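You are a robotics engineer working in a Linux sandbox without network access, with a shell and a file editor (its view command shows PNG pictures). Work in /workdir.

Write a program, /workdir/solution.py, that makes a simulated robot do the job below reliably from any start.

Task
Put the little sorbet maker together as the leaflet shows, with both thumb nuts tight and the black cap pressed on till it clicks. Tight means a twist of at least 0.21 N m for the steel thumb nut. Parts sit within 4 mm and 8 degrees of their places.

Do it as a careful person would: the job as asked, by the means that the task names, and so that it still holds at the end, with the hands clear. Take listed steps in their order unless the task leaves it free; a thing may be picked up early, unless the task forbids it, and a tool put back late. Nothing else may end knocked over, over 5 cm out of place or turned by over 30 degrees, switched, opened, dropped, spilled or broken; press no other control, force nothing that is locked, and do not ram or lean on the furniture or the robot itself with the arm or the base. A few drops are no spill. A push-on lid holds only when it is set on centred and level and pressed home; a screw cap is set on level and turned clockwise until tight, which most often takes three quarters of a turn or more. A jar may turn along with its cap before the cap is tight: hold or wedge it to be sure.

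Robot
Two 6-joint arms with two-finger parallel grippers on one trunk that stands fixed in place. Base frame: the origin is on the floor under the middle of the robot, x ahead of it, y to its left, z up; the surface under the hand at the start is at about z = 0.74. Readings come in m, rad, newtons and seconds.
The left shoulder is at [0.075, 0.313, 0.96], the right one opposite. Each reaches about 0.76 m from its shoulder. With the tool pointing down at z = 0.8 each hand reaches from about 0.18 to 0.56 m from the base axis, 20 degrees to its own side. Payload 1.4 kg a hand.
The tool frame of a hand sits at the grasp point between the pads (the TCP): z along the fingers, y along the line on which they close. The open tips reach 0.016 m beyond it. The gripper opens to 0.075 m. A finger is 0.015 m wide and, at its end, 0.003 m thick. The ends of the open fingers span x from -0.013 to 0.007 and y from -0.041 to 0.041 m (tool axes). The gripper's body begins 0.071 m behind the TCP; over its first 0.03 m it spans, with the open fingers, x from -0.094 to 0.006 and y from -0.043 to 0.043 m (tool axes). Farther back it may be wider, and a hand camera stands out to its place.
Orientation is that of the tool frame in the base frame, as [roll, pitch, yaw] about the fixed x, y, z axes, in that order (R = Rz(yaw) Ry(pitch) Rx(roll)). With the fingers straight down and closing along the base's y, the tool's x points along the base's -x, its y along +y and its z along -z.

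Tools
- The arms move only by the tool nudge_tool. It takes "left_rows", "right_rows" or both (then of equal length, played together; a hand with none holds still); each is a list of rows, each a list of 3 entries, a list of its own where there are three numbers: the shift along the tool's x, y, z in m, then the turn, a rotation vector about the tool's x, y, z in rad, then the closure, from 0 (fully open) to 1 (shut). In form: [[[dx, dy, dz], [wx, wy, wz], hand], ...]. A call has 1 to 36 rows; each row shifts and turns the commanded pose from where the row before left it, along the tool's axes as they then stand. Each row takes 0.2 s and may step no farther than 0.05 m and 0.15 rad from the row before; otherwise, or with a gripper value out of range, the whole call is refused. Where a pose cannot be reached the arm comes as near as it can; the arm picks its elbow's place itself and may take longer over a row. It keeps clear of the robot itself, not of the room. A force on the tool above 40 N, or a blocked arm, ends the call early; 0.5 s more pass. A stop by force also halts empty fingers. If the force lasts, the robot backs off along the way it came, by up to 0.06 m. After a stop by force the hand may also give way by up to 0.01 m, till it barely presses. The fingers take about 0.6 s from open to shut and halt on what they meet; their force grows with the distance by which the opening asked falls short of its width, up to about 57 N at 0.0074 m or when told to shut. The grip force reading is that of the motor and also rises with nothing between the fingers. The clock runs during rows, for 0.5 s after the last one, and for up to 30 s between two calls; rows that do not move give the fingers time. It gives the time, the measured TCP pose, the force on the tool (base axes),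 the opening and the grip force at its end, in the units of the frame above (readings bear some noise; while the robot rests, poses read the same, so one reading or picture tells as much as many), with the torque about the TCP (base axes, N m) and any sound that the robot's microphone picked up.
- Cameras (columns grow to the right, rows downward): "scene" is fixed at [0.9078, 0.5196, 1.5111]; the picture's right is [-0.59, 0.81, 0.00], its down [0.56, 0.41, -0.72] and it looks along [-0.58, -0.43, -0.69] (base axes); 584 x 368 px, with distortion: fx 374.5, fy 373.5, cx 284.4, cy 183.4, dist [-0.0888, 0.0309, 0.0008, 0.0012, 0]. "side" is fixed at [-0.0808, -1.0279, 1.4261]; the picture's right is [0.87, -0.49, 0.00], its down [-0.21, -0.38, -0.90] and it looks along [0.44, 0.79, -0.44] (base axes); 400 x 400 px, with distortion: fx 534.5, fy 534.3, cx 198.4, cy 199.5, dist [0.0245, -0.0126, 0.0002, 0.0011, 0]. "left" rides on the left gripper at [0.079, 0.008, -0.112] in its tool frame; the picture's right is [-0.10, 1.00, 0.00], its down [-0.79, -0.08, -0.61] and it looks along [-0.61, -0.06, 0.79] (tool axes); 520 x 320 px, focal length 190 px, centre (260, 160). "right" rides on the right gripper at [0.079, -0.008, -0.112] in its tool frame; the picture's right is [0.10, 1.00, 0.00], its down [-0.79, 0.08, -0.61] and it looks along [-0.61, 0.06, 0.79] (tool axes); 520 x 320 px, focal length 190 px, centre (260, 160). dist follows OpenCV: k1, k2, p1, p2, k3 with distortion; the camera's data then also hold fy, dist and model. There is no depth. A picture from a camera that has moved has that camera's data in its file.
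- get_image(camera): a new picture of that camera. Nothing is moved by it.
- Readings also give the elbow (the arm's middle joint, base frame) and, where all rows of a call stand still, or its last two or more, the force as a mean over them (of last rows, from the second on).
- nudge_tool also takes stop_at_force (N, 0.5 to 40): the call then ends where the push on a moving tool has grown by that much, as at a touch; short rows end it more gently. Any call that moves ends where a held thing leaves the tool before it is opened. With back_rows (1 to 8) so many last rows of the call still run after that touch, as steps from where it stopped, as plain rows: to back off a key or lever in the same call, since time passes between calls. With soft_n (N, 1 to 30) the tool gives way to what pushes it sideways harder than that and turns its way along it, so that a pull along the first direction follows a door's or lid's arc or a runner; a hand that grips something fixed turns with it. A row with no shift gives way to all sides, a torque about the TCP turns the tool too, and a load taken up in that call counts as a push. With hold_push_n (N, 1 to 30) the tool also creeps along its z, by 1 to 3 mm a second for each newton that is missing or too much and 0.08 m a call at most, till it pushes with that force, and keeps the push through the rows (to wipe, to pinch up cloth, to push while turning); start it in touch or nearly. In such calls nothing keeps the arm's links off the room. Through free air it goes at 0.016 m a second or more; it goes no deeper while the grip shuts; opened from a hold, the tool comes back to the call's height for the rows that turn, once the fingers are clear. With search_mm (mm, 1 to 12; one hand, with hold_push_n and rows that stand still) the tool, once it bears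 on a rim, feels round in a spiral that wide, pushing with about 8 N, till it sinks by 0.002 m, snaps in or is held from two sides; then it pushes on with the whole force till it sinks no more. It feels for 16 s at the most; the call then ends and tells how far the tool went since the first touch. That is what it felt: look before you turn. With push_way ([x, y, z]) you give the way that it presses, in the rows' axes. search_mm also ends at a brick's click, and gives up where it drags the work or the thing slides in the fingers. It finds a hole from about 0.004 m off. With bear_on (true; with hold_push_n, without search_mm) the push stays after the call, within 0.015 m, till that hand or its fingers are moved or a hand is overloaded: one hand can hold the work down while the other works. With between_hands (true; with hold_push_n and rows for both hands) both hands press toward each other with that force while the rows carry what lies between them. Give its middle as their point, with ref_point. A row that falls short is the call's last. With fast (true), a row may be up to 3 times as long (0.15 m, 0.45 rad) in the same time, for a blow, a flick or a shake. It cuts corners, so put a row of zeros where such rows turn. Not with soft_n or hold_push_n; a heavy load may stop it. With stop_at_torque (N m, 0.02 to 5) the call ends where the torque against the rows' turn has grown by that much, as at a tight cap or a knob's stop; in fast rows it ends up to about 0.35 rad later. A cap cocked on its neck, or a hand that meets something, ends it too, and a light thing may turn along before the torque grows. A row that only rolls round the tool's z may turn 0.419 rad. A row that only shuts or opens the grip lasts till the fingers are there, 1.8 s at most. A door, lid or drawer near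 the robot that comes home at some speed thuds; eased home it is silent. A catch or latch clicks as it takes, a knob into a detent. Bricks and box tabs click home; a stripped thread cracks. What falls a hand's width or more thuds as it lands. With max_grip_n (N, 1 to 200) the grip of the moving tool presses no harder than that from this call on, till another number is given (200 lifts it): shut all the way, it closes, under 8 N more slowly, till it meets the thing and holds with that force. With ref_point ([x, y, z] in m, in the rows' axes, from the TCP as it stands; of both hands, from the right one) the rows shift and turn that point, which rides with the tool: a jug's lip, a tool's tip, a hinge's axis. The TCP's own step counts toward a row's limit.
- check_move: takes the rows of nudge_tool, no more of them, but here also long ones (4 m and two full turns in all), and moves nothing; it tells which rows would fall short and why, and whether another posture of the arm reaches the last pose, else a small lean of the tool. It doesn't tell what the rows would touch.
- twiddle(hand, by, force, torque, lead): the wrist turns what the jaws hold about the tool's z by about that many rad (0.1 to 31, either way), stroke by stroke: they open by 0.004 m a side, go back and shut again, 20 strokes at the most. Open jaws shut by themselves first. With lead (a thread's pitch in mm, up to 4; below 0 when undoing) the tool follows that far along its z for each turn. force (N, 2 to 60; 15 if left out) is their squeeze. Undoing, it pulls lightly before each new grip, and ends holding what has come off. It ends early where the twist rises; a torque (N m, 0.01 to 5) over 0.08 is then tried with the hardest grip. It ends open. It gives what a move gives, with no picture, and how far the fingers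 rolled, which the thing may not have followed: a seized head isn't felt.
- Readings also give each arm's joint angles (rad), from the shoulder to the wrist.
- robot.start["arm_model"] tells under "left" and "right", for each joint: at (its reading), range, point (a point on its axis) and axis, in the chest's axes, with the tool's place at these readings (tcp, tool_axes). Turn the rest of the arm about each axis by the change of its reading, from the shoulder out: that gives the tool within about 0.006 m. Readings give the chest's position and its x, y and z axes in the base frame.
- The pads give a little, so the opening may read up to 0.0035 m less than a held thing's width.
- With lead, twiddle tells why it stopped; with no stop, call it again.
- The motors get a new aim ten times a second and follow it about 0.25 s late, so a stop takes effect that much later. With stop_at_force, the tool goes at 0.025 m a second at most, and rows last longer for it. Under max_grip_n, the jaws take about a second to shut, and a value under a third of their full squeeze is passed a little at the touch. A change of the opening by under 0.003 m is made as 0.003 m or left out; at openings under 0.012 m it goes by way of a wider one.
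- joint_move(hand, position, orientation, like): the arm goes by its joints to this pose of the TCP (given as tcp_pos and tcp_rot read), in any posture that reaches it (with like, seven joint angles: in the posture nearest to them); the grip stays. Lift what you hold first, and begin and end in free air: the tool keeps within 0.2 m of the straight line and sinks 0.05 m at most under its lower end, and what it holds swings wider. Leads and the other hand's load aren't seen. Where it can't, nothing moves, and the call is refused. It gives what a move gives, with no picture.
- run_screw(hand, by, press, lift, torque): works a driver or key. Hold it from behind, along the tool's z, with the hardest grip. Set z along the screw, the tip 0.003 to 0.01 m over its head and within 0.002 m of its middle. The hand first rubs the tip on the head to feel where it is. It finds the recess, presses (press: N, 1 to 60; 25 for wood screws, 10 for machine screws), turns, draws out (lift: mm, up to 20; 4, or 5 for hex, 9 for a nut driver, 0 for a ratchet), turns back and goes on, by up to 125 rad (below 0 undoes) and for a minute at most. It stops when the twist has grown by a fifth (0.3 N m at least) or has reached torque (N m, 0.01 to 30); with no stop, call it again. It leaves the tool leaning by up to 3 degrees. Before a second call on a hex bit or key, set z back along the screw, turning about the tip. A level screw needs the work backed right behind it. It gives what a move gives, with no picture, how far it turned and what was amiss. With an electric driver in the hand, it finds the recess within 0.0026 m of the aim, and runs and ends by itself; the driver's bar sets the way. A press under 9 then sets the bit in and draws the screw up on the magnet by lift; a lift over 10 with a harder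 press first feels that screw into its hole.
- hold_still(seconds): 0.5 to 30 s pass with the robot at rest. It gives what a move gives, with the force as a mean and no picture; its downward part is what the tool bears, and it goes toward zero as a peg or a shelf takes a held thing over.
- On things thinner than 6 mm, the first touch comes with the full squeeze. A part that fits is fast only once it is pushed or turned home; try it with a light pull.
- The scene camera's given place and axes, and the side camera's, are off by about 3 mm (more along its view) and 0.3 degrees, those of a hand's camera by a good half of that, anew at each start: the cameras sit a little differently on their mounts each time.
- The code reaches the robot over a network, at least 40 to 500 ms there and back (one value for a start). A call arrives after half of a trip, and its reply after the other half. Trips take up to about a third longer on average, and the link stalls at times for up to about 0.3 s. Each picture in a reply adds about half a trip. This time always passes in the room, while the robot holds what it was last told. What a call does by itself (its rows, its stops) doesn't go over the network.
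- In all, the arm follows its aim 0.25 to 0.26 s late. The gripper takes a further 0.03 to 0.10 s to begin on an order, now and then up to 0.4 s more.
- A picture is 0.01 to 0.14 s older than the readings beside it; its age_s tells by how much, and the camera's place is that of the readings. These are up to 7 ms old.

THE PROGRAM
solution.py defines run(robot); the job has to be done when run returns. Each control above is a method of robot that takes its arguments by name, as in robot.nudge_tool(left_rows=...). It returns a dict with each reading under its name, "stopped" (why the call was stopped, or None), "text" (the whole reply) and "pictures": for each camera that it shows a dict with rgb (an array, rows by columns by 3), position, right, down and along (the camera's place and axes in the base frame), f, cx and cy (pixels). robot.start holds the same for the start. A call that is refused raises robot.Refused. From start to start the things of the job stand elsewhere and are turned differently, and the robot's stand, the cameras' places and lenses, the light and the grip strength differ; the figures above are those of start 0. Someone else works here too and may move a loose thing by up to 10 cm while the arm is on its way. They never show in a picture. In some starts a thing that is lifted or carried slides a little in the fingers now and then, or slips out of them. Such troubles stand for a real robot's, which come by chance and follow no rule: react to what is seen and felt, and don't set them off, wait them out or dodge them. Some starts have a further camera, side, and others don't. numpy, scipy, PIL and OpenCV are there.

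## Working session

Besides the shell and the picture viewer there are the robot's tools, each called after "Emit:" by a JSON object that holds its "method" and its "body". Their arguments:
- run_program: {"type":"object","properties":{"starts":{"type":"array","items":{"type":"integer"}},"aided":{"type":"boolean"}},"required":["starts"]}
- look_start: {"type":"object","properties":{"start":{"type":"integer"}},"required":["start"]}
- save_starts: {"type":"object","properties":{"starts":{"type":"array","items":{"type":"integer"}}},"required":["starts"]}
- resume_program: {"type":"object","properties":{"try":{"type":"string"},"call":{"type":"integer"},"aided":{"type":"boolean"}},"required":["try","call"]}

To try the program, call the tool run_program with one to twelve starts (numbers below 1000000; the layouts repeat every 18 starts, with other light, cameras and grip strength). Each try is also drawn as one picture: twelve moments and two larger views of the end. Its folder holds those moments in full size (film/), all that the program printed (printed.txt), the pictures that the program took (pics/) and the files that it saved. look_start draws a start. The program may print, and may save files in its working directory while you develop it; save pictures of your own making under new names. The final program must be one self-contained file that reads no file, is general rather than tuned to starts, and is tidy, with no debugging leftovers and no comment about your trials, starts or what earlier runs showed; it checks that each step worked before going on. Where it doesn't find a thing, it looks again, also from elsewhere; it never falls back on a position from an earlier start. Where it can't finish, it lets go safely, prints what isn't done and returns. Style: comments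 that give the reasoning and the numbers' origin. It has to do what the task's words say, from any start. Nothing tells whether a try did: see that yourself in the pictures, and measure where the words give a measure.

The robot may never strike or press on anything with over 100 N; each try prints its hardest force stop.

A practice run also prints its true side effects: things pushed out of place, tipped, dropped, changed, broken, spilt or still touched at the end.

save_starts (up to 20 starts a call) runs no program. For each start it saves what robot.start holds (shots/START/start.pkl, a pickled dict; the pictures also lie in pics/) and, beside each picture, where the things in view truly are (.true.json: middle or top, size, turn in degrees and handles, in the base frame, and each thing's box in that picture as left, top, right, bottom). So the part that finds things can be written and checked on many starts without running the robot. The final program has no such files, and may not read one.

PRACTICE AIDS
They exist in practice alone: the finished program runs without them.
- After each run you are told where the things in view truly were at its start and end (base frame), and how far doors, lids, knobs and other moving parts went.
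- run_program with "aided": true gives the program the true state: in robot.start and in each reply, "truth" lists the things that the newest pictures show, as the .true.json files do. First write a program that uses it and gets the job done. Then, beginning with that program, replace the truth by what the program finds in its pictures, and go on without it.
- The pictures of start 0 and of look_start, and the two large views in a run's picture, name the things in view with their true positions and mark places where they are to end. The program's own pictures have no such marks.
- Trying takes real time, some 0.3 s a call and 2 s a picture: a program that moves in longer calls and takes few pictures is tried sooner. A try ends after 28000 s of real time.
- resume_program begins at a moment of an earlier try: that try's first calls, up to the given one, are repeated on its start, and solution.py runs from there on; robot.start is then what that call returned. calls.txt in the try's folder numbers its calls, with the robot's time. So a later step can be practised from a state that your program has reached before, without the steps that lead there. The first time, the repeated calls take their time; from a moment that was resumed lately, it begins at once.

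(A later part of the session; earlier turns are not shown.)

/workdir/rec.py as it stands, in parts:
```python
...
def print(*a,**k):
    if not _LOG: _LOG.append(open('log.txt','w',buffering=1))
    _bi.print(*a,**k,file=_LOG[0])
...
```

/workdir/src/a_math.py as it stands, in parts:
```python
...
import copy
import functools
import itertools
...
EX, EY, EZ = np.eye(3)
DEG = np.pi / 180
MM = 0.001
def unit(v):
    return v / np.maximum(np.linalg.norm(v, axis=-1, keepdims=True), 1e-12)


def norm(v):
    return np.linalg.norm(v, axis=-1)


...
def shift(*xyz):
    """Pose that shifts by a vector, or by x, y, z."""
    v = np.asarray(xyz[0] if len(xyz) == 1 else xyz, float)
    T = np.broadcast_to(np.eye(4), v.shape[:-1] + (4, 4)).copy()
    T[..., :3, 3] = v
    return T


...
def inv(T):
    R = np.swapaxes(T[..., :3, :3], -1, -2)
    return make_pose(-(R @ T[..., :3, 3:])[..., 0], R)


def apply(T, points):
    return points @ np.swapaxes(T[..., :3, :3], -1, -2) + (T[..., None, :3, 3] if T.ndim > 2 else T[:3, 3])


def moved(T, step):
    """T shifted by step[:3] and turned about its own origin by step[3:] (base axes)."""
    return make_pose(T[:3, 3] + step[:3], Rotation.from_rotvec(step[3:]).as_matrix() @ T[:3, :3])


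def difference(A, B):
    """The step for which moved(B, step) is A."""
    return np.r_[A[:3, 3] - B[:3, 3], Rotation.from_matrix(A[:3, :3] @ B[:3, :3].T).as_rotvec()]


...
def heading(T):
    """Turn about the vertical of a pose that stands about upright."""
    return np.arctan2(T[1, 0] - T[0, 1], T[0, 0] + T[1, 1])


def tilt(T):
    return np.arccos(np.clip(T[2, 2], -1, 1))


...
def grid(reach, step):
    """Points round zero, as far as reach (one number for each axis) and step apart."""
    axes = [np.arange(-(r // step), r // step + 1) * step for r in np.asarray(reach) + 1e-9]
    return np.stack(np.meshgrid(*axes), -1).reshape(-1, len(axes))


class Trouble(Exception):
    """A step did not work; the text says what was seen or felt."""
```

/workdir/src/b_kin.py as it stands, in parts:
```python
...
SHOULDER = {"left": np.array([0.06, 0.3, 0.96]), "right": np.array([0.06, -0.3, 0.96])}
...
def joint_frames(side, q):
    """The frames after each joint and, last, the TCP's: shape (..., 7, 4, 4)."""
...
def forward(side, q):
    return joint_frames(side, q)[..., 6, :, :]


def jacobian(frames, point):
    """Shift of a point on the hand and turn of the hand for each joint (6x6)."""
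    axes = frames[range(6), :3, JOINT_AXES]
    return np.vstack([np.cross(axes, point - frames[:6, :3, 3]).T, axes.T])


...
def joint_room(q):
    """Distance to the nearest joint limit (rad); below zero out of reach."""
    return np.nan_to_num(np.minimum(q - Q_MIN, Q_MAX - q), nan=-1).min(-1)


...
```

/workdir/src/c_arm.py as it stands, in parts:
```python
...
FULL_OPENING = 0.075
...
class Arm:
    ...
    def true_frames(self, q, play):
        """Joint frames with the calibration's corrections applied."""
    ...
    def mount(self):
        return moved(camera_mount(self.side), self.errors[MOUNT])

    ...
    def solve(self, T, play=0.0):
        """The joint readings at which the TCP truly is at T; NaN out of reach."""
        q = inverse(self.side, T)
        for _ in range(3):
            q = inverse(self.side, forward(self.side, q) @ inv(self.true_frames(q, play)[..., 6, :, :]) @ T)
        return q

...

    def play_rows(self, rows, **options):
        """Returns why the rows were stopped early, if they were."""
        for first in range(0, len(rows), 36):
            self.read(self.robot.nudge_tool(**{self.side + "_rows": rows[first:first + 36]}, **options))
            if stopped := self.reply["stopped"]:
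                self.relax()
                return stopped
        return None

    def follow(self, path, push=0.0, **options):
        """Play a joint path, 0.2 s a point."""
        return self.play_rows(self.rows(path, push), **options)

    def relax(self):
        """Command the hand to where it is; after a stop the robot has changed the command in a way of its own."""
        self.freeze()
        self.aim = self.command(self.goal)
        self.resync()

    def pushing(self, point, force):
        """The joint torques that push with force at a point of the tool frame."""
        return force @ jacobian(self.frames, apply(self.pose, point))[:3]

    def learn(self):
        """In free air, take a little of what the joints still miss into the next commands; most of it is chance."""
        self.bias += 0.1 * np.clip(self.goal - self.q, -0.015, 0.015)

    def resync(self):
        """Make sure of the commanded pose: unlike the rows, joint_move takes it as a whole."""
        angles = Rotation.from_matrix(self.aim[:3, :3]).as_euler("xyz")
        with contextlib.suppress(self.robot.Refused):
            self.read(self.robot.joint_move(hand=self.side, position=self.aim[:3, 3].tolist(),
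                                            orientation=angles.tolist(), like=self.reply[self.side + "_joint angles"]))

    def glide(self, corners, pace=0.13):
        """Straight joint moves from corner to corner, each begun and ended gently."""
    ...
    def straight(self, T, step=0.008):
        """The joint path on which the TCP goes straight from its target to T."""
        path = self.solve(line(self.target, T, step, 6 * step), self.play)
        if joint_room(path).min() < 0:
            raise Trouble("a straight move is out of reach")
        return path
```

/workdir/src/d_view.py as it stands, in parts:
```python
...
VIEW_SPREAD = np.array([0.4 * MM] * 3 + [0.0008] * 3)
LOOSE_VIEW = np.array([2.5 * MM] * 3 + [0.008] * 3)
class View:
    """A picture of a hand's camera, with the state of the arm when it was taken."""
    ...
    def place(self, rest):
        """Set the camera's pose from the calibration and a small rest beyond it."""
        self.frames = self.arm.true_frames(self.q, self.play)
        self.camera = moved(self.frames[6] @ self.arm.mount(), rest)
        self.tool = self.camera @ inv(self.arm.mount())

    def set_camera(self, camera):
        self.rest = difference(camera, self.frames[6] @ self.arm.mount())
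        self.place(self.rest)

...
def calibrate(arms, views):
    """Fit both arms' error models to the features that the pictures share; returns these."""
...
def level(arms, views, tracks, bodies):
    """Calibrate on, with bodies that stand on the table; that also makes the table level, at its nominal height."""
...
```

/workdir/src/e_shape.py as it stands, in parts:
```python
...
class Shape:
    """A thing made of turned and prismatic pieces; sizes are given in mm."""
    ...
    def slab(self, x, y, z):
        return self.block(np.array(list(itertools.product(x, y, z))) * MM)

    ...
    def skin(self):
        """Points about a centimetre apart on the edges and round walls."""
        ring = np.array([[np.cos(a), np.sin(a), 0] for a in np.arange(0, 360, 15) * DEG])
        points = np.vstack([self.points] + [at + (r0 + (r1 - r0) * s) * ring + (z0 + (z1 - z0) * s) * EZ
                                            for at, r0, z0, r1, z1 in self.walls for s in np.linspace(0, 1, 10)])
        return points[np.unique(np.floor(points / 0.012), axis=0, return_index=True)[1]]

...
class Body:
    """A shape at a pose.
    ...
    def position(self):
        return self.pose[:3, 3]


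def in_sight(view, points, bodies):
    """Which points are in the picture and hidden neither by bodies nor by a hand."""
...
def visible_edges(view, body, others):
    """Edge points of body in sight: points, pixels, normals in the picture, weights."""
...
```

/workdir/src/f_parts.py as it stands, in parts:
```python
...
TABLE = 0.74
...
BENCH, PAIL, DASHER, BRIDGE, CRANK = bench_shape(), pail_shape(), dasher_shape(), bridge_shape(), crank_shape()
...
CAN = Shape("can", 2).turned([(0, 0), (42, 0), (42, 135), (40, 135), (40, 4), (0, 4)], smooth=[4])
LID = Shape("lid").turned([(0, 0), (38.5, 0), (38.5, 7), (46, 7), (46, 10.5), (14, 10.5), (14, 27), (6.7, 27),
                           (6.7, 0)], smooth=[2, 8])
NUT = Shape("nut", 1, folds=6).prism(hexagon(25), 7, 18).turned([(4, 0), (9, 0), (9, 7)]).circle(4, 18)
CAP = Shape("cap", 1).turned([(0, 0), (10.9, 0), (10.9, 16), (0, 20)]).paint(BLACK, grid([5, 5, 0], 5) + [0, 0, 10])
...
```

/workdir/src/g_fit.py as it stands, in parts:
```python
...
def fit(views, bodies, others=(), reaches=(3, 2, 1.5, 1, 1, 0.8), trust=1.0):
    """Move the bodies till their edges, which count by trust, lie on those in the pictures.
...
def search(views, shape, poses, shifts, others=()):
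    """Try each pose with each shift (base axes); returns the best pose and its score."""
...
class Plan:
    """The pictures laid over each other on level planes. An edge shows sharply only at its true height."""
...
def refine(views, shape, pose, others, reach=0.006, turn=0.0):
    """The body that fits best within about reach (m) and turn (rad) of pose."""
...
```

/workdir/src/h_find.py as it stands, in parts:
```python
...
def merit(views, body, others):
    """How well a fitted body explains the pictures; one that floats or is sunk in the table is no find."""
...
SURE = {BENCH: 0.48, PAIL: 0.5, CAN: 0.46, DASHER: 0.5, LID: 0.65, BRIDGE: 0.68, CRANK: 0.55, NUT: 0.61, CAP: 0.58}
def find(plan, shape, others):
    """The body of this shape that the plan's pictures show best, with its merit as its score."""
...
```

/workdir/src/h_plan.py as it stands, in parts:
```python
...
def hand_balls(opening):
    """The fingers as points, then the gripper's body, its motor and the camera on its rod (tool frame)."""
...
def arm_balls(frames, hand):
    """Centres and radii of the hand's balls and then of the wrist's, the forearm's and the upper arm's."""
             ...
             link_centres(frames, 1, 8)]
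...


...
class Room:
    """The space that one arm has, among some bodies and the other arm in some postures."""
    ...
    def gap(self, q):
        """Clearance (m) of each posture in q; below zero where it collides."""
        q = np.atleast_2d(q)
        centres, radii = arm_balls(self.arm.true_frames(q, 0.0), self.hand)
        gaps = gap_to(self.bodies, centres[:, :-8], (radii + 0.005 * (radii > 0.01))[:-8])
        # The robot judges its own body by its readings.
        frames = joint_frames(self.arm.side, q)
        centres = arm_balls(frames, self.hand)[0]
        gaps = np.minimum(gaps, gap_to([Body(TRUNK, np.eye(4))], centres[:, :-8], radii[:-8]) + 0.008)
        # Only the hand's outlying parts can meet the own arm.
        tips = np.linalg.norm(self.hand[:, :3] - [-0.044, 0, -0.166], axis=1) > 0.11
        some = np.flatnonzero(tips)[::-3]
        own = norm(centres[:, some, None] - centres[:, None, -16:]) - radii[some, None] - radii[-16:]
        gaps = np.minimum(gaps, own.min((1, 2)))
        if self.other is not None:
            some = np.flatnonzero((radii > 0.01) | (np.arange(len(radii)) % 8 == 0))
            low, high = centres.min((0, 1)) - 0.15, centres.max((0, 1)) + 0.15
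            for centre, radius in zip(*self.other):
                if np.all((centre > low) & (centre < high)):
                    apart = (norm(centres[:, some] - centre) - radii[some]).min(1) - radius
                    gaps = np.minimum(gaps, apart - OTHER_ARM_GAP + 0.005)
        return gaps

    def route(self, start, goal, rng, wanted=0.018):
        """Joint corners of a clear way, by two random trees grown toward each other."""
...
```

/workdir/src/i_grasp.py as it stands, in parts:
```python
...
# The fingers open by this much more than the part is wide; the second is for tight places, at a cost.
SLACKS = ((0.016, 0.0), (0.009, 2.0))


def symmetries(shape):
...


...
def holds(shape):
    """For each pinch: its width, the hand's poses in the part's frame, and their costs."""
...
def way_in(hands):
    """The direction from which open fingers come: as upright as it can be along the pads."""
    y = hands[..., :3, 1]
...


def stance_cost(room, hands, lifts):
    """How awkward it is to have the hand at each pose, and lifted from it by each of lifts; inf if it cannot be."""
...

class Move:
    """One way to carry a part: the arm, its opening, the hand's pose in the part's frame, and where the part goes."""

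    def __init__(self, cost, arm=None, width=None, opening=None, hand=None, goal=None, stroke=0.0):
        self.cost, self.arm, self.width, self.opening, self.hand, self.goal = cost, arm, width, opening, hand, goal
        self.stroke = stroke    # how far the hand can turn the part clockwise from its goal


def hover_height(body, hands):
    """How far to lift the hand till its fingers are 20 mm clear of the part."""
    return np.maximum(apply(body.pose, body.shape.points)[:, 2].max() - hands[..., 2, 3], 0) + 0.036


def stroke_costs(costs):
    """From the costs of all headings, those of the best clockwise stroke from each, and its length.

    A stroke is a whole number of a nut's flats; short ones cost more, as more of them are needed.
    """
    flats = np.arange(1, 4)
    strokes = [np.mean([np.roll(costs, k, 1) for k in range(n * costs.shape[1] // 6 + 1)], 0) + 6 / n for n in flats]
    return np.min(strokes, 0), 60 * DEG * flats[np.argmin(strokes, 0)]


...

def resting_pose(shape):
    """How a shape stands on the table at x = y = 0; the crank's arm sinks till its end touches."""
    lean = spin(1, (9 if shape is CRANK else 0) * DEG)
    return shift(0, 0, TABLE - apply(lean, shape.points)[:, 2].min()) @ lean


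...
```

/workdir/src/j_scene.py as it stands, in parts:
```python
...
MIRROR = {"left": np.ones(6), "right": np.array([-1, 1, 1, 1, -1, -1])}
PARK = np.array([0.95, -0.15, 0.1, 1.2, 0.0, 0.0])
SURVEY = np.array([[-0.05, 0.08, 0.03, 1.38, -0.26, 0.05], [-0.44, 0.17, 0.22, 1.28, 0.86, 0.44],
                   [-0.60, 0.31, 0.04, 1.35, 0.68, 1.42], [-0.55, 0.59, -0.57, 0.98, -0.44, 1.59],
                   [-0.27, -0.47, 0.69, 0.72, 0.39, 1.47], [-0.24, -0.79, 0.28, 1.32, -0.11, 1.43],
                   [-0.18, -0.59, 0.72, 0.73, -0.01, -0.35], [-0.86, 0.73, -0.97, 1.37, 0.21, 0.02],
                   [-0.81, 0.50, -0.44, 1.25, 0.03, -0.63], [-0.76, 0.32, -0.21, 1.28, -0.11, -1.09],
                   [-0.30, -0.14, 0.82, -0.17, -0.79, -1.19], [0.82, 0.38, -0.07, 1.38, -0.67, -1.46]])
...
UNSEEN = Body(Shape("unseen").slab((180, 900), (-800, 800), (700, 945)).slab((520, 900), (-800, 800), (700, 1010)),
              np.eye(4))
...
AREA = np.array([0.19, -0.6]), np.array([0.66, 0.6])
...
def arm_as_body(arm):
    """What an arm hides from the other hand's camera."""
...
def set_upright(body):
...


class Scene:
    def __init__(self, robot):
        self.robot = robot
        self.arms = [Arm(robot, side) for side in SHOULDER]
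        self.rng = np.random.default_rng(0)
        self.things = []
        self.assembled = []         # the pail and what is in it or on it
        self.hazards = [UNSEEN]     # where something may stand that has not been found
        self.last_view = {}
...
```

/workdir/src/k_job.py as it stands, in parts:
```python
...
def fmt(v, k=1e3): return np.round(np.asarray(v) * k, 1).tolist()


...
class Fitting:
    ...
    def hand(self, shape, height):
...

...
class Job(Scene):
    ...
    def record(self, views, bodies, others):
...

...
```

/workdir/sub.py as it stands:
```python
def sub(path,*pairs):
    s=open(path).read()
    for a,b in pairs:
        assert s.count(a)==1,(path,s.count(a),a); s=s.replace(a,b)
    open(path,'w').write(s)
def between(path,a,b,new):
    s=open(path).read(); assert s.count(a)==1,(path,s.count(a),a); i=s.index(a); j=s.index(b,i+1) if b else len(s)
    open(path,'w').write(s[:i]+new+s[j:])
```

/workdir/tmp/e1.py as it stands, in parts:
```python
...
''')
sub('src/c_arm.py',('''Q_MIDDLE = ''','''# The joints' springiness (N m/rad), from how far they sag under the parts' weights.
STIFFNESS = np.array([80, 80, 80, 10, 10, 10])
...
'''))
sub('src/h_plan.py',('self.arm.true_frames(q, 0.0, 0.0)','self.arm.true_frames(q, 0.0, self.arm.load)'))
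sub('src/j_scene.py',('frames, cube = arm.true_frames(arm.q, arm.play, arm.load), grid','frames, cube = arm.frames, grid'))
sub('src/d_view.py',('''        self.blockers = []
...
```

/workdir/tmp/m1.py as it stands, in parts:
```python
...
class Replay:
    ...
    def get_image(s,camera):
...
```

```bash
cd /workdir && grep -n "^cap " runs/018_start10/log.txt | tail -3; tail -75 runs/018_start10/log.txt | head -45 | cut -c1-170; python3 tmp/g1.py 2>&1 | cut -c1-330
```

```text
533:cap right 3.7 t 1521.1
693:cap right 2.7 t 1802.3
755:cap right 5.9 t 1945.2
   arrive [0.1, 0.4, -1.0, -4.6, 1.1, 0.9] [1.0, 7.4, -6.9, 4.3, -1.2, 0.5] [5.9, -7.5, 9.6, -2.6, -1.3, 4.8]
  at pick [-0.5, -0.9, 0.4, -6.3, 1.3, -1.4]
  closed [1.0, 2.0, -0.3, 3.1, -8.4, 0.9] 0.0208 27.2
  lifted [-1.5, -3.8, -2.2, -14.9, 0.0, -1.1] 0.0208 [0.3, 0.3, -3.6]
      T 802 cap [0.31, -0.076, 0.783] -93.0 1 [0.773, 0.794]
  grip [0.8, 1.9, -0.5, 0.5, 2.7, -0.1] 0.69 8
  observer options 60 [-0.6   0.33 -0.29  0.61 -0.85 -0.6 ] [-129.6, 184.6, 179.8] 4.2
      T 806 cap [0.404, -0.14, 0.983] 67.0 1 [0.973, 0.994]
  grip [-0.1, 0.4, -0.4, 0.9, 0.1, -0.0] 0.7 9
  measured cap [-0.1, -0.1, 0.4, -0.8, 1.5, 0.0] 0.75 31 [3.8, 4.2, 237.8, 14.0, 4.8, -776.7]
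  measured pail [1.0, -0.5, -1.2, -0.9, -1.4, 0.7] 0.84 233 [0.0, 0.0, 0.0, 0.0, -0.0, 0.0]
  measured dasher [0.5, -0.0, 0.3, 0.0, 2.2, 0.0] 0.39 25 [-0.7, -8.7, 18.5, -5.6, -1.9, -28.8]
    change [-1.2, -0.3, -0.6] side [-1.0, -0.8, -0.8, 1.5, 1.0, 0.6] pail [408.5, -150.9, 735.8] 0.0
   arrive [0.7, 1.6, 2.7, 5.6, -9.7, 2.9] [8.4, -2.9, 0.3, -9.9, -6.5, 11.1] [1.0, -11.3, 9.2, -5.1, 1.4, 2.2]
      T 809 cap [0.415, -0.144, 0.971] 67.0 1 [0.96, 0.981]
  grip [0.0, 0.1, -0.4, -1.0, 0.3, 0.0] 0.7 9
  measured cap [-0.0, -0.0, 0.4, -0.8, 1.9, 0.0] 0.75 31 [1.9, -7.6, 230.3, -5.2, -7.5, -785.1]
  measured pail [0.6, -0.9, -2.3, 0.9, 0.5, 1.7] 0.71 261 [0.0, 0.0, 0.0, -0.0, -0.0, -0.0]
  measured dasher [0.5, 0.6, -0.1, -1.8, 1.0, -0.5] 0.2 36 [0.8, -8.5, 21.2, -5.5, 0.8, -31.0]
    change [-0.0, -0.0, -0.0] side [-0.9, -0.6, -0.6, 1.4, 0.7, 1.4] pail [409.1, -151.8, 733.5] 0.0
    trim [[0.3, 0.9]] [4.8]
    trim [[-0.6, 2.4]] [4.7]
    trim [[0.5, 0.3]] [2.5]
    trim [[1.2, 0.4]] [2.3]
    trim [[-0.6, 0.2]] [2.2]
    trim [[-0.2, 0.4]] [2.5]
    trim [[1.1, 0.9]] [2.7]
  peck dasher 196.0 [0.0, 0.0, 0.0] [[0.7, 1.3, -2.4]] [-3.9, -0.2, 1.0] None
    trim [[1.7, 1.8]] [2.7]
    trim [[0.2, 0.3]] [0.8]
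    trim [[-0.4, 0.7]] [0.9]
    trim [[1.2, -0.3]] [0.6]
    trim [[-0.1, -0.8]] [1.1]
    trim [[1.1, 0.1]] [2.9]
    trim [[0.4, -0.0]] [3.0]
  peck dasher 196.0 [-0.3, 0.3, 0.0] [[-1.3, 1.1, -2.6]] [-3.4, -0.4, 1.0] None
  press 3 9.4 [5.3, 2.4, 9.3, 24.2, -27.1, -10.8] [4.3, 0.1, 4.3]
  press 6 8.4 [4.4, 2.4, 8.3, 22.2, -28.7, -10.0] [0.0, -0.5, 6.5]
  press 9 7.6 [5.1, 2.1, 7.5, 20.3, -31.0, -10.9] [2.1, 0.2, 10.3]
  press 12 6.7 [5.5, 0.9, 6.6, 19.5, -30.9, -10.7] [0.4, 0.4, 13.4]
  press 15 6.0 [5.7, 0.2, 5.9, 16.4, -31.2, -13.7] [-1.2, 0.9, 13.8]
  press 18 5.2 [5.1, 0.9, 5.1, 14.2, -29.1, -12.7] [-1.2, -0.1, 15.0]
  press 21 4.4 [5.8, -0.0, 4.3, 12.3, -29.1, -13.6] [0.9, 0.1, 19.3]
  press 24 3.5 [5.2, 0.0, 3.4, 8.2, -26.3, -13.0] [0.2, -0.3, 23.5]
  press 27 2.1 [4.9, -0.3, 2.0, 5.0, -21.2, -13.5] [-1.8, 0.0, 24.8]
 0 ca r w2+16 0.2 p23/p23 | da r w12+16 0.1 p42/p41 | li l w28+16 1.8 p41/p42 | br l w30+16 0.9 p35/p35 | nu l w28+16 4.3 p12/p11 s180 | nu [0 l 5.5 p32/p-30 [ 0.33 -0.15]] r w28+16 5.2 p36/p35 s120 | cr l w22+16 6.2 p43/p41 | ca l w22+16 3.3 p43/p42 9s
 1 ca r w2+16 1.0 p29/p29 | da r w12+16 0.1 p48/p47 | li r w28+16 1.8 p41/p41 | br l w30+16 0.9 p35/p35 | nu r w28+16 4.8 p43/p42 s120 | nu [0 l 2.2 p-31/p-30 [ 0.35 -0.15]] r w28+16 8.5 p42/p41 s60 | cr l w24+16 2.5 p38/p48 | ca l w22+16 3.4 p33/p35 9s
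 2 ca [1 r 0.1 p23/p24 [ 0.47 -0.08]] l w2+16 0.3 p24/p23 | da r w12+16 0.2 p59/p59 | li l w28+16 1.8 p36/p35 | br l w30+16 1.2 p24/p23 | nu l w28+16 4.6 p16/p17 s180 | nu l w28+16 8.4 p42/p41 s60 | cr l w22+16 6.2 p34/p42 | ca l w22+16 3.4 p33/p29 8s
 3 ca r w2+16 0.2 p24/p23 | da r w12+16 0.1 p48/p47 | li l w28+16 1.8 p42/p41 | br l w30+16 1.1 p41/p41 | nu l w28+16 6.2 p36/p35 s120 | nu r w28+16 5.2 p43/p42 s120 | cr ----------- | ca r w22+16 3.5 p20/p17 15s
 4 ca r w2+16 1.0 p29/p29 | da r w12+16 0.1 p54/p53 | li l w28+16 1.8 p42/p41 | br l w30+16 1.0 p36/p36 | nu ----------- | nu l w28+16 8.4 p34/p35 s120 | cr l w24+16 4.7 p3/p11 | ca l w22+16 3.6 p-38/p-35 9s
 5 ca r w2+16 0.3 p23/p24 | da r w12+16 0.1 p48/p47 | li l w28+16 1.8 p48/p47 | br l w30+16 1.0 p42/p41 | nu r w28+16 5.2 p42/p42 s120 | nu r w28+16 4.9 p47/p48 s120 | cr l w22+16 6.4 p51/p59 | ca l w22+16 3.6 p19/p23 7s
 6 ca r w2+16 0.2 p23/p23 | da r w12+16 0.1 p47/p47 | li r w28+16 1.8 p42/p41 | br l w30+16 1.1 p42/p41 | nu r w28+16 5.3 p44/p41 s120 | nu r w28+16 5.0 p37/p35 s120 | cr ----------- | ca l w22+16 3.0 p47/p47 10s
 7 ca r w2+16 1.8 p35/p35 | da r w12+16 0.2 p48/p47 | li l w28+16 1.8 p36/p35 | br l w30+16 1.1 p36/p36 | nu l w28+16 4.8 p13/p11 s180 | nu l w28+16 8.3 p47/p47 s60 | cr l w24+16 2.5 p15/p23 | ca l w22+16 3.3 p-40/p-41 7s
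 8 ca r w2+16 0.3 p23/p23 | da r w12+16 0.1 p41/p41 | li r w28+16 1.8 p42/p41 | br l w30+16 3.3 p48/p41 | nu l w28+16 4.1 p3/p0 s180 | nu l w28+16 7.9 p30/p29 s120 | cr l w24+16 4.0 p4/p-12 | ca l w22+16 3.4 p16/p17 6s
 9 ca r w2+16 0.2 p24/p23 | da r w12+16 0.2 p36/p35 | li r w28+16 0.9 p0/p0 | br l w30+16 1.0 p36/p35 | nu l w28+16 4.2 p4/p5 s180 | nu l w28+16 6.1 p38/p35 s120 | cr l w24+16 2.5 p44/p54 | ca l w22+16 3.6 p38/p41 6s
10 ca r w2+16 0.2 p23/p23 | da r w12+16 0.1 p41/p41 | li r w28+16 1.6 p0/p0 | br r w30+16 1.7 p35/p35 | nu l w28+16 5.5 p43/p41 s120 | nu r w28+16 4.3 p-1/p0 s180 | cr r w22+16 6.2 p47/p47 | ca r w22+16 3.7 p38/p41 7s
11 ca r w2+16 1.0 p29/p29 | da r w12+16 0.1 p54/p53 | li r w28+16 1.8 p41/p41 | br l w30+16 0.9 p36/p35 | nu l w28+16 4.4 p18/p17 s180 | nu r w28+16 11.2 p48/p47 s60 | cr l w22+16 6.3 p32/p41 | ca l w22+16 3.1 p44/p41 6s
12 ca r w2+16 1.0 p29/p29 | da r w12+16 0.1 p53/p53 | li r w28+16 1.8 p41/p41 | br l w30+9 3.8 p30/p29 | nu l w28+16 4.9 p42/p41 s120 | nu r w28+16 8.2 p48/p47 s60 | cr l w22+16 6.2 p42/p41 | ca l w22+16 2.7 p44/p41 5s
13 ca r w2+16 1.8 p35/p35 | da r w12+16 0.1 p47/p47 | li l w28+16 1.9 p48/p47 | br l w30+16 1.3 p42/p42 | nu l w28+16 4.9 p43/p41 s120 | nu r w28+16 4.3 p48/p53 s120 | cr l w24+16 2.7 p27/p35 | ca l w22+16 3.6 p43/p41 7s
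14 ca r w2+16 0.5 p23/p23 | da r w12+16 0.2 p48/p47 | li r w28+16 1.8 p35/p35 | br ----------- | nu l w28+16 4.5 p19/p17 s180 | nu l w28+16 5.5 p36/p35 s120 | cr l w24+16 2.7 p33/p23 | ca l w22+16 3.5 p-37/p-36 8s
15 ca r w2+16 1.1 p30/p29 | da r w12+16 0.2 p48/p47 | li l w28+16 1.9 p48/p47 | br ----------- | nu l w28+16 7.2 p43/p41 s120 | nu r w28+16 6.5 p15/p29 s120 | cr l w24+16 2.6 p21/p29 | ca l w22+16 2.8 p40/p41 7s
16 ca r w2+16 0.3 p23/p23 | da r w12+16 0.2 p47/p47 | li r w28+16 1.3 p0/p0 | br r w30+16 1.0 p41/p42 | nu r w28+16 5.2 p35/p36 s120 | nu r w28+16 4.3 p12/p12 s180 | cr r w24+16 2.7 p20/p11 | ca r w22+16 3.6 p16/p29 7s
17 ca r w2+16 1.0 p29/p29 | da r w12+16 0.1 p48/p47 | li l w28+16 1.8 p42/p41 | br ----------- | nu l w28+16 5.0 p44/p41 s120 | nu r w28+16 5.1 p44/p42 s120 | cr l w24+16 2.4 p45/p53 | ca l w22+16 3.4 p-38/p-35 8s
```

```bash
cd /workdir && python3 - <<'E'
from sub import *
sub('src/c_arm.py',('''    def play_rows(self, rows, **options):''','''    def finger_rows(self, opening):
        """A row that only moves the fingers; it lasts till they are there."""
        self.closure = float(np.clip(1 - opening / FULL_OPENING, 0, 1))
        return [[[0.0] * 3, [0.0] * 3, self.closure]]

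    def play_rows(self, rows, **options):'''),
('''    def pushing(self, point, force):
        """The joint torques that push with force at a point of the tool frame."""
        return force @ jacobian(self.frames, apply(self.pose, point))[:3]
''','''    def pressing(self):
        """The joint torques that press the held part down with one newton."""
        return -jacobian(self.frames, (self.pose @ self.grip)[:3, 3])[2]
'''))
sub('src/h_plan.py',('''        q = np.atleast_2d(q)
''','''        q = np.atleast_2d(q)
        if len(q) == 0:
            return np.zeros(0)
'''))
between('src/i_grasp.py','class Move:','def hover_height','''@dataclasses.dataclass
class Move:
    """One way to carry a part."""
    cost: float = np.inf
    arm: Arm = None
    body: Body = None
    width: float = 0.0          # of the part between the fingers
    opening: float = 0.0
    hand: np.ndarray = None     # the hand's pose in the part's frame
    goal: np.ndarray = None     # the pose that the part is to have
    stroke: float = 0.0         # how far the hand can turn the part clockwise from there


''')
between('src/i_grasp.py','def stroke_costs','def resting_pose','''def setting_costs(room, hands, goals, rise, screw):
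    """For each hand and goal: the cost of bringing the part there from rise (m) above, and the stroke if it is screwed.

    A stroke is a whole number of a nut's flats, with room for one more heading to tighten it. Short ones cost more,
    as more of them are needed.
    """
    costs = stance_cost(room, (goals @ hands[:, None]).reshape(-1, 4, 4), [rise * EZ]).reshape(len(hands), -1)
    if not screw:
        return costs, np.zeros(costs.shape)
    flats = np.arange(1, 4)
    strokes = [np.mean([np.roll(costs, k, 1) for k in range(n * len(goals) // 6 + 2)], 0) + 6 / n for n in flats]
    return np.min(strokes, 0), 60 * DEG * flats[np.argmin(strokes, 0)]


def plan_move(arms, room_for, body, lift, goals, rise, screw=False):
    """The least awkward move that lifts body by lift (m) and brings it to one of the goals."""
    best, turns = Move(), symmetries(body.shape)
    for (slack, tight), (width, hands, costs), arm in itertools.product(SLACKS, holds(body.shape), arms):
        hands, costs = hands[costs + tight < best.cost], costs[costs + tight < best.cost] + tight
        if len(hands) == 0:
            continue
        room = room_for(arm, width + slack, without=[body])
        taking = (body.pose @ turns @ hands[:, None]).reshape(-1, 4, 4)
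        lifts = [way_in(taking) * hover_height(body, taking)[:, None]] + [lift * EZ] * (lift > LIFT)
        taking = stance_cost(room, taking, lifts).reshape(len(hands), -1)
        fine = costs + taking.min(1) < best.cost
        if not fine.any():
            continue
        hands, costs, taking = hands[fine], costs[fine], taking[fine]
        setting, strokes = setting_costs(room, hands, goals, rise, screw)
        costs = costs + taking.min(1) + setting.min(1)
        k = costs.argmin()
        if costs[k] < best.cost:
            turn, goal = turns[taking[k].argmin()], setting[k].argmin()
            best = Move(costs[k], arm, body, width, width + slack, turn @ hands[k], goals[goal] @ inv(turn), strokes[k, goal])
    return best


''')
sub('src/i_grasp.py',('''SLACKS = ((0.016, 0.0), (0.009, 2.0))
''','''SLACKS = ((0.016, 0.0), (0.009, 2.0))
LIFT = 0.036    # lifts the fingertips, which reach 16 mm beyond the TCP, 20 mm clear
'''),('0) + 0.036','0) + LIFT'))
sub('src/a_math.py',('import functools','import dataclasses\nimport functools'))

between('src/j_scene.py','class Scene:',None,'''def slab(centre, reach, top):
    """A square of the table's space in which something may stand."""
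    return Body(Shape("slab").slab(*[(-reach / MM, reach / MM)] * 2, (0, top / MM)), shift(*centre[:2], 0))


def top_of(bodies):
    return max(apply(body.pose, body.shape.points)[:, 2].max() for body in bodies)


def align(view, body, others, reach=0.012):
    """The shift across the line of sight that puts body's edges on those in the picture."""
    sight = unit(apply(body.pose, body.shape.middle) - view.camera[:3, 3])
    right = unit(np.cross(view.camera[:3, 1], sight))
    pose, _ = search([view], body.shape, [body.pose], grid([reach] * 2, 0.7 * MM) @ [right, np.cross(sight, right)], others)
    return pose[:3, 3] - body.position


def register(view, bodies, others=()):
    """Correct a camera's pose by bodies whose places are known; far from the survey's postures it is some mm off."""
    shown = [visible_edges(view, body, [*bodies, *others])[3].sum() for body in bodies]
    if max(shown) > 60:
        view.set_camera(shift(-align(view, bodies[np.argmax(shown)], [*bodies, *others])) @ view.camera)
    fixed = [Body(body.shape, body.pose, [1e-5] * 6) for body in bodies]
    view.spread = LOOSE_VIEW
    view.set_camera(*fit([view], fixed, others, (4, 3, 2, 1.5, 1), trust=0.1))


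class Scene:
    def __init__(self, robot):
        self.robot = robot
        self.arms = [Arm(robot, side) for side in SHOULDER]
        self.rng = np.random.default_rng(0)
        self.things = []
        self.assembled = []         # the pail and what is in it or on it
        self.hazards = [UNSEEN]     # where something may stand that has not been found
        self.last_view = {}

    def other(self, arm):
        return self.arms[arm is self.arms[0]]

    def part(self, shape):
        return next(body for body in self.things if body.shape is shape)

    def but(self, *bodies):
        """All other things, with the held ones where the hands now have them."""
        for arm in self.arms:
            if arm.held:
                arm.held.pose = arm.pose @ arm.grip
        return [body for body in self.things if body not in bodies]

    def room(self, arm, opening=None, without=(), postures=()):
        """The space for arm with the fingers at opening; the other arm may also take these postures."""
        other = self.other(arm)
        centres, radii = arm_balls(joint_frames(other.side, np.array([other.q, *postures])), hand_balls(other.opening))
        big = radii > 0.01
        return Room(arm, self.but(arm.held, *without) + self.hazards, arm.opening if opening is None else opening,
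                    apply(arm.grip, arm.held.shape.skin()) if arm.held and arm.held not in without else None,
                    (centres[:, big].reshape(-1, 3), np.tile(radii[big], len(centres))))

    def ceiling(self):
        """The height of the tallest thing that stands loose."""
        return top_of(self.but(self.part(BENCH), *(arm.held for arm in self.arms)))

    def overhead(self, arm, q):
        """Postures over q in which the hand and its load are above all loose things, the least changed first."""
        room, frames = self.room(arm), arm.true_frames(q, 0.0)
        across = frames[1, :3, 1]
        changes = sorted(itertools.product(range(-5, 6), range(3)), key=lambda change: np.hypot(*change))
        hands = np.array([moved(frames[6], np.r_[0.06 * back * np.cross(EZ, across), 10 * DEG * lean * across])
                          for lean, back in changes])
        lowest = (apply(hands, room.hand[:, :3])[..., 2] - room.hand[:, 3]).min(1)
        hands[:, 2, 3] += np.maximum(self.ceiling() + 0.02 - lowest, 0)
        postures = arm.solve(hands)
        postures = postures[joint_room(postures) > 0.05]
        return postures[room.gap(postures) > 0.012]

    def go(self, arm, *stops):
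        """Go through postures by clear ways; between the inner ones, above all loose things."""
        if not joint_room(np.array(stops)).min() > 0:
            raise Trouble(f"the {arm.side} arm cannot reach where it has to go")
        corners = [arm.goal]
        for k, q in enumerate(stops):
            room = self.room(arm)
            if 0 < k < len(stops) - 1:
                room.bodies.append(slab([0.68, 0], 0.5, self.ceiling()))
            if np.abs(q - corners[-1]).max() > 0.002:
                corners += room.route(corners[-1], q, self.rng)
        stopped = arm.glide(corners[1:])
        if stopped or np.abs(arm.goal - arm.q).max() > 0.08:
            arm.relax()
            raise Trouble(f"the {arm.side} arm did not get where it was sent ({stopped})")
        arm.learn()

    def travel(self, arm, q):
        """Go up, across and down to q, as someone may have moved a thing into any lower way."""
        if not joint_room(q) > 0:
            raise Trouble(f"the {arm.side} arm cannot reach where it has to go")
        self.go(arm, *([*self.overhead(arm, end), end][0] for end in (arm.goal, q)), q)

    def park(self, arm):
        if np.abs(arm.goal - PARK * MIRROR[arm.side]).max() > 0.01:
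            self.travel(arm, PARK * MIRROR[arm.side])
            arm.resync()

    def look(self, arm):
        view = self.last_view[arm] = View(arm, self.robot.get_image(camera=arm.side)["pictures"][arm.side])
        view.blockers = [arm_as_body(self.other(arm))]
        arm.q = view.q
        return view

    def imagine(self, arm, q):
        """The view that the arm's camera would have in a posture; it has no picture."""
        view = copy.copy(self.last_view[arm])
        view.q, view.colour, view.spread = q, None, VIEW_SPREAD
        view.place(np.zeros(6))
        return view

    def lookouts(self, arm, centre, room, count):
        """Views that the arm's camera could have of centre, from postures drawn at random."""
        # The wrist is bent no farther than in the survey, where the calibration holds.
        q = self.rng.uniform([-1.5, -1.0, -1.0, -0.4, -1.0, -1.7], [1.5, 1.3, 1.2, 1.42, 1.0, 1.7], (30000, 6))
        x, y, z = apply(inv(forward(arm.side, q) @ arm.mount()), centre[None])[:, 0].T
        # The gripper covers the picture's lower middle.
        q = q[(z > 0.13) & (z < 0.36) & (np.abs(x) < 0.6 * z) & (y < -0.1 * z) & (y > -0.6 * z)][:500]
        views, blockers = [self.imagine(arm, posture) for posture in q[room.gap(q) > 0.02][:count]], [arm_as_body(self.other(arm))]
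        for view in views:
            view.blockers = blockers
        return views

    def shift_with(self, body, pose):
        """Give body a new pose; the pail takes all that is in it along."""
        body.pose = pose
        for each in self.assembled:
            if each.base is body:
                each.pose = pose @ each.expected

    def sighted(self, views, body):
        """Fit a thing anew to close views, if they show enough of it."""
        others = self.but(body)
        pose, _ = search(views, body.shape, [body.pose], grid([0.01, 0.01, 0], 0.5 * MM), others)
        lean = 0.004 if tilt(body.pose) < 0.02 else 0.04
        new = Body(body.shape, pose, [0.003, 0.003, 0.0015, lean, lean, 0.08])
        fit(views, [new], others, trust=0.2)
        print('  sighted', body.shape.name, fmt(difference(new.pose, body.pose)), round(new.score, 2), round(new.seen))  #dbg
        record(views, [new], others)  #dbg
        if new.seen > 12 + 100 * norm(body.shape.high - body.shape.low):
            if new.score < 0.45:
                body.score = 0.0
                raise Trouble(f"the {body.shape.name} is not where it was")
            set_upright(new)
            self.shift_with(body, new.pose)

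    def approach(self, arm, q, body):
        """Look down from over q, to see that body and the tall things near it are still where they were."""
        options, shown = [*self.overhead(arm, q), q][:20], []
        for posture in options:
            view = self.imagine(arm, posture)
            view.blockers = [Body(arm.held.shape, view.tool @ arm.grip)] if arm.held else []
            shown.append(visible_edges(view, body, self.but(body, arm.held))[3].sum())
        self.travel(arm, options[np.argmax(shown >= 0.6 * np.max(shown))])
        view = self.look(arm)
        self.sighted([view], body)
        for thing in self.but(body, arm.held, *self.assembled[1:]):
            if thing.shape in (PAIL, CAN, DASHER) and norm(thing.position - body.position) < 0.3:
                self.sighted([view], thing)
        return view

    def look_over(self, low, high, count, views, known):
        """Take count more pictures of a part of the table, each of what the others have shown least."""
        middle = np.r_[(low + high) / 2, TABLE + 0.012]
        cells = middle + grid(np.r_[(high - low) / 2, 0], max(0.02, (high - low).max() / 30))

        def shown(view):
            away = view.camera[:3, 3] - cells
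            return in_sight(view, cells, known) * np.sqrt(np.abs(unit(away)[:, 2])) * np.minimum(0.25 / norm(away), 1) ** 2

        for arm in self.arms:
            self.park(arm)
        taken, sight = [], 0.15 + sum(shown(view) for view in views) + np.zeros(len(cells))
        options = [view for arm in self.arms if not arm.held for centre in cells[self.rng.choice(len(cells), 4)]
                   for view in self.lookouts(arm, centre, self.room(arm), 20)]
        gains = [shown(view) for view in options]
        for _ in range(min(count, len(options))):
            # Pictures from nearly the same place add little.
            fresh = [min([1] + [norm(view.camera[:3, 3] - old.camera[:3, 3]) / 0.12 for old in taken]) for view in options]
            k = np.argmax(np.log1p(gains / sight).sum(1) * fresh)
            sight += gains[k]
            taken.append(options[k])
        for arm in self.arms:
            for view in sorted((view for view in taken if view.arm is arm), key=lambda view: view.q[5]):
                self.park(self.other(arm))
                self.travel(arm, view.q)
                views.append(self.look(arm))
                register(views[-1], known)

    def locate(self, body):
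        """Find a thing anew: where it was, then round there, then all over the table."""
        group = self.assembled if body.shape is PAIL else [body]
        others, centre, views = self.but(*group, *(arm.held for arm in self.arms)), body.position[:2], []
        # Till it is found, the arms keep above all places that it may have been moved to.
        self.hazards = [slab(centre, 0.1 + norm((body.shape.high - body.shape.low)[:2]) / 2, top_of(group))]
        try:
            for reach, count in ((0.02, 3), (0.13, 4), (0.17, 4), (1.0, 12), (1.0, 12)):
                low, high = np.clip([centre - reach, centre + reach], *AREA)
                self.look_over(low, high, count, views, [other for other in others if other.score])
                found = refine(views, body.shape, body.pose, others, 0.012, 0.15)
                found.score = merit(views, found, others)
                if found.score < SURE[body.shape]:
                    found = find(Plan(views, *np.clip([low - 0.1, high + 0.1], *AREA)), body.shape, others)
                print('  locate', body.shape.name, reach, None if found.pose is None else fmt(difference(found.pose, body.pose)), found.score)  #dbg
                if found.pose is not None: record(views, [found], others)  #dbg
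                if found.score > SURE[body.shape]:
                    set_upright(found)
                    twins = found.pose @ symmetries(body.shape)
                    self.shift_with(body, min(twins, key=lambda T: norm(difference(T, body.pose)[3:])))
                    body.score = found.score
                    return
        finally:
            self.hazards = []
        raise Trouble(f"the {body.shape.name} is nowhere to be seen")

    def survey(self):
        """Calibrate the arms and find the bench and all the parts."""
        for arm in self.arms:
            if arm.pose[2, 3] < 0.99:
                arm.follow(arm.straight(shift(0, 0, 1.0 - arm.pose[2, 3]) @ arm.target))
            self.go(arm, PARK * MIRROR[arm.side])
            arm.resync()
        views = []
        for arm in self.arms:
            for q in SURVEY:
                self.go(arm, q * MIRROR[arm.side])
                views.append(self.look(arm))
            self.go(arm, PARK * MIRROR[arm.side])
        tracks = calibrate(self.arms, views)
        plan, found = Plan(views, *AREA), []
        for shape in (BENCH, PAIL, CAN, LID, DASHER):
            found.append(find(plan, shape, found))
        level(self.arms, views, tracks, found)
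        self.things, self.hazards, self.assembled = found, [], [found[1]]
        plan = Plan(views, *AREA)
        for shape in (BRIDGE, CRANK, CAP, NUT, NUT):
            self.things.append(find(plan, shape, self.things))
        for body in self.things:
            set_upright(body)
            print(body.shape.name, body.position.round(4), round(heading(body.pose) / DEG), round(tilt(body.pose) / DEG), round(body.score, 2))  #dbg
            # A score of zero marks a thing that has to be looked for again.
            body.score *= body.score > SURE[body.shape] or body.shape is BENCH
''')
E
grep -n "def slab" -A3 src/j_scene.py | head
```

```text
45:def slab(centre, reach, top):
46-    """A square of the table's space in which something may stand."""
47-    return Body(Shape("slab").slab(*[(-reach / MM, reach / MM)] * 2, (0, top / MM)), shift(*centre[:2], 0))
48-
```

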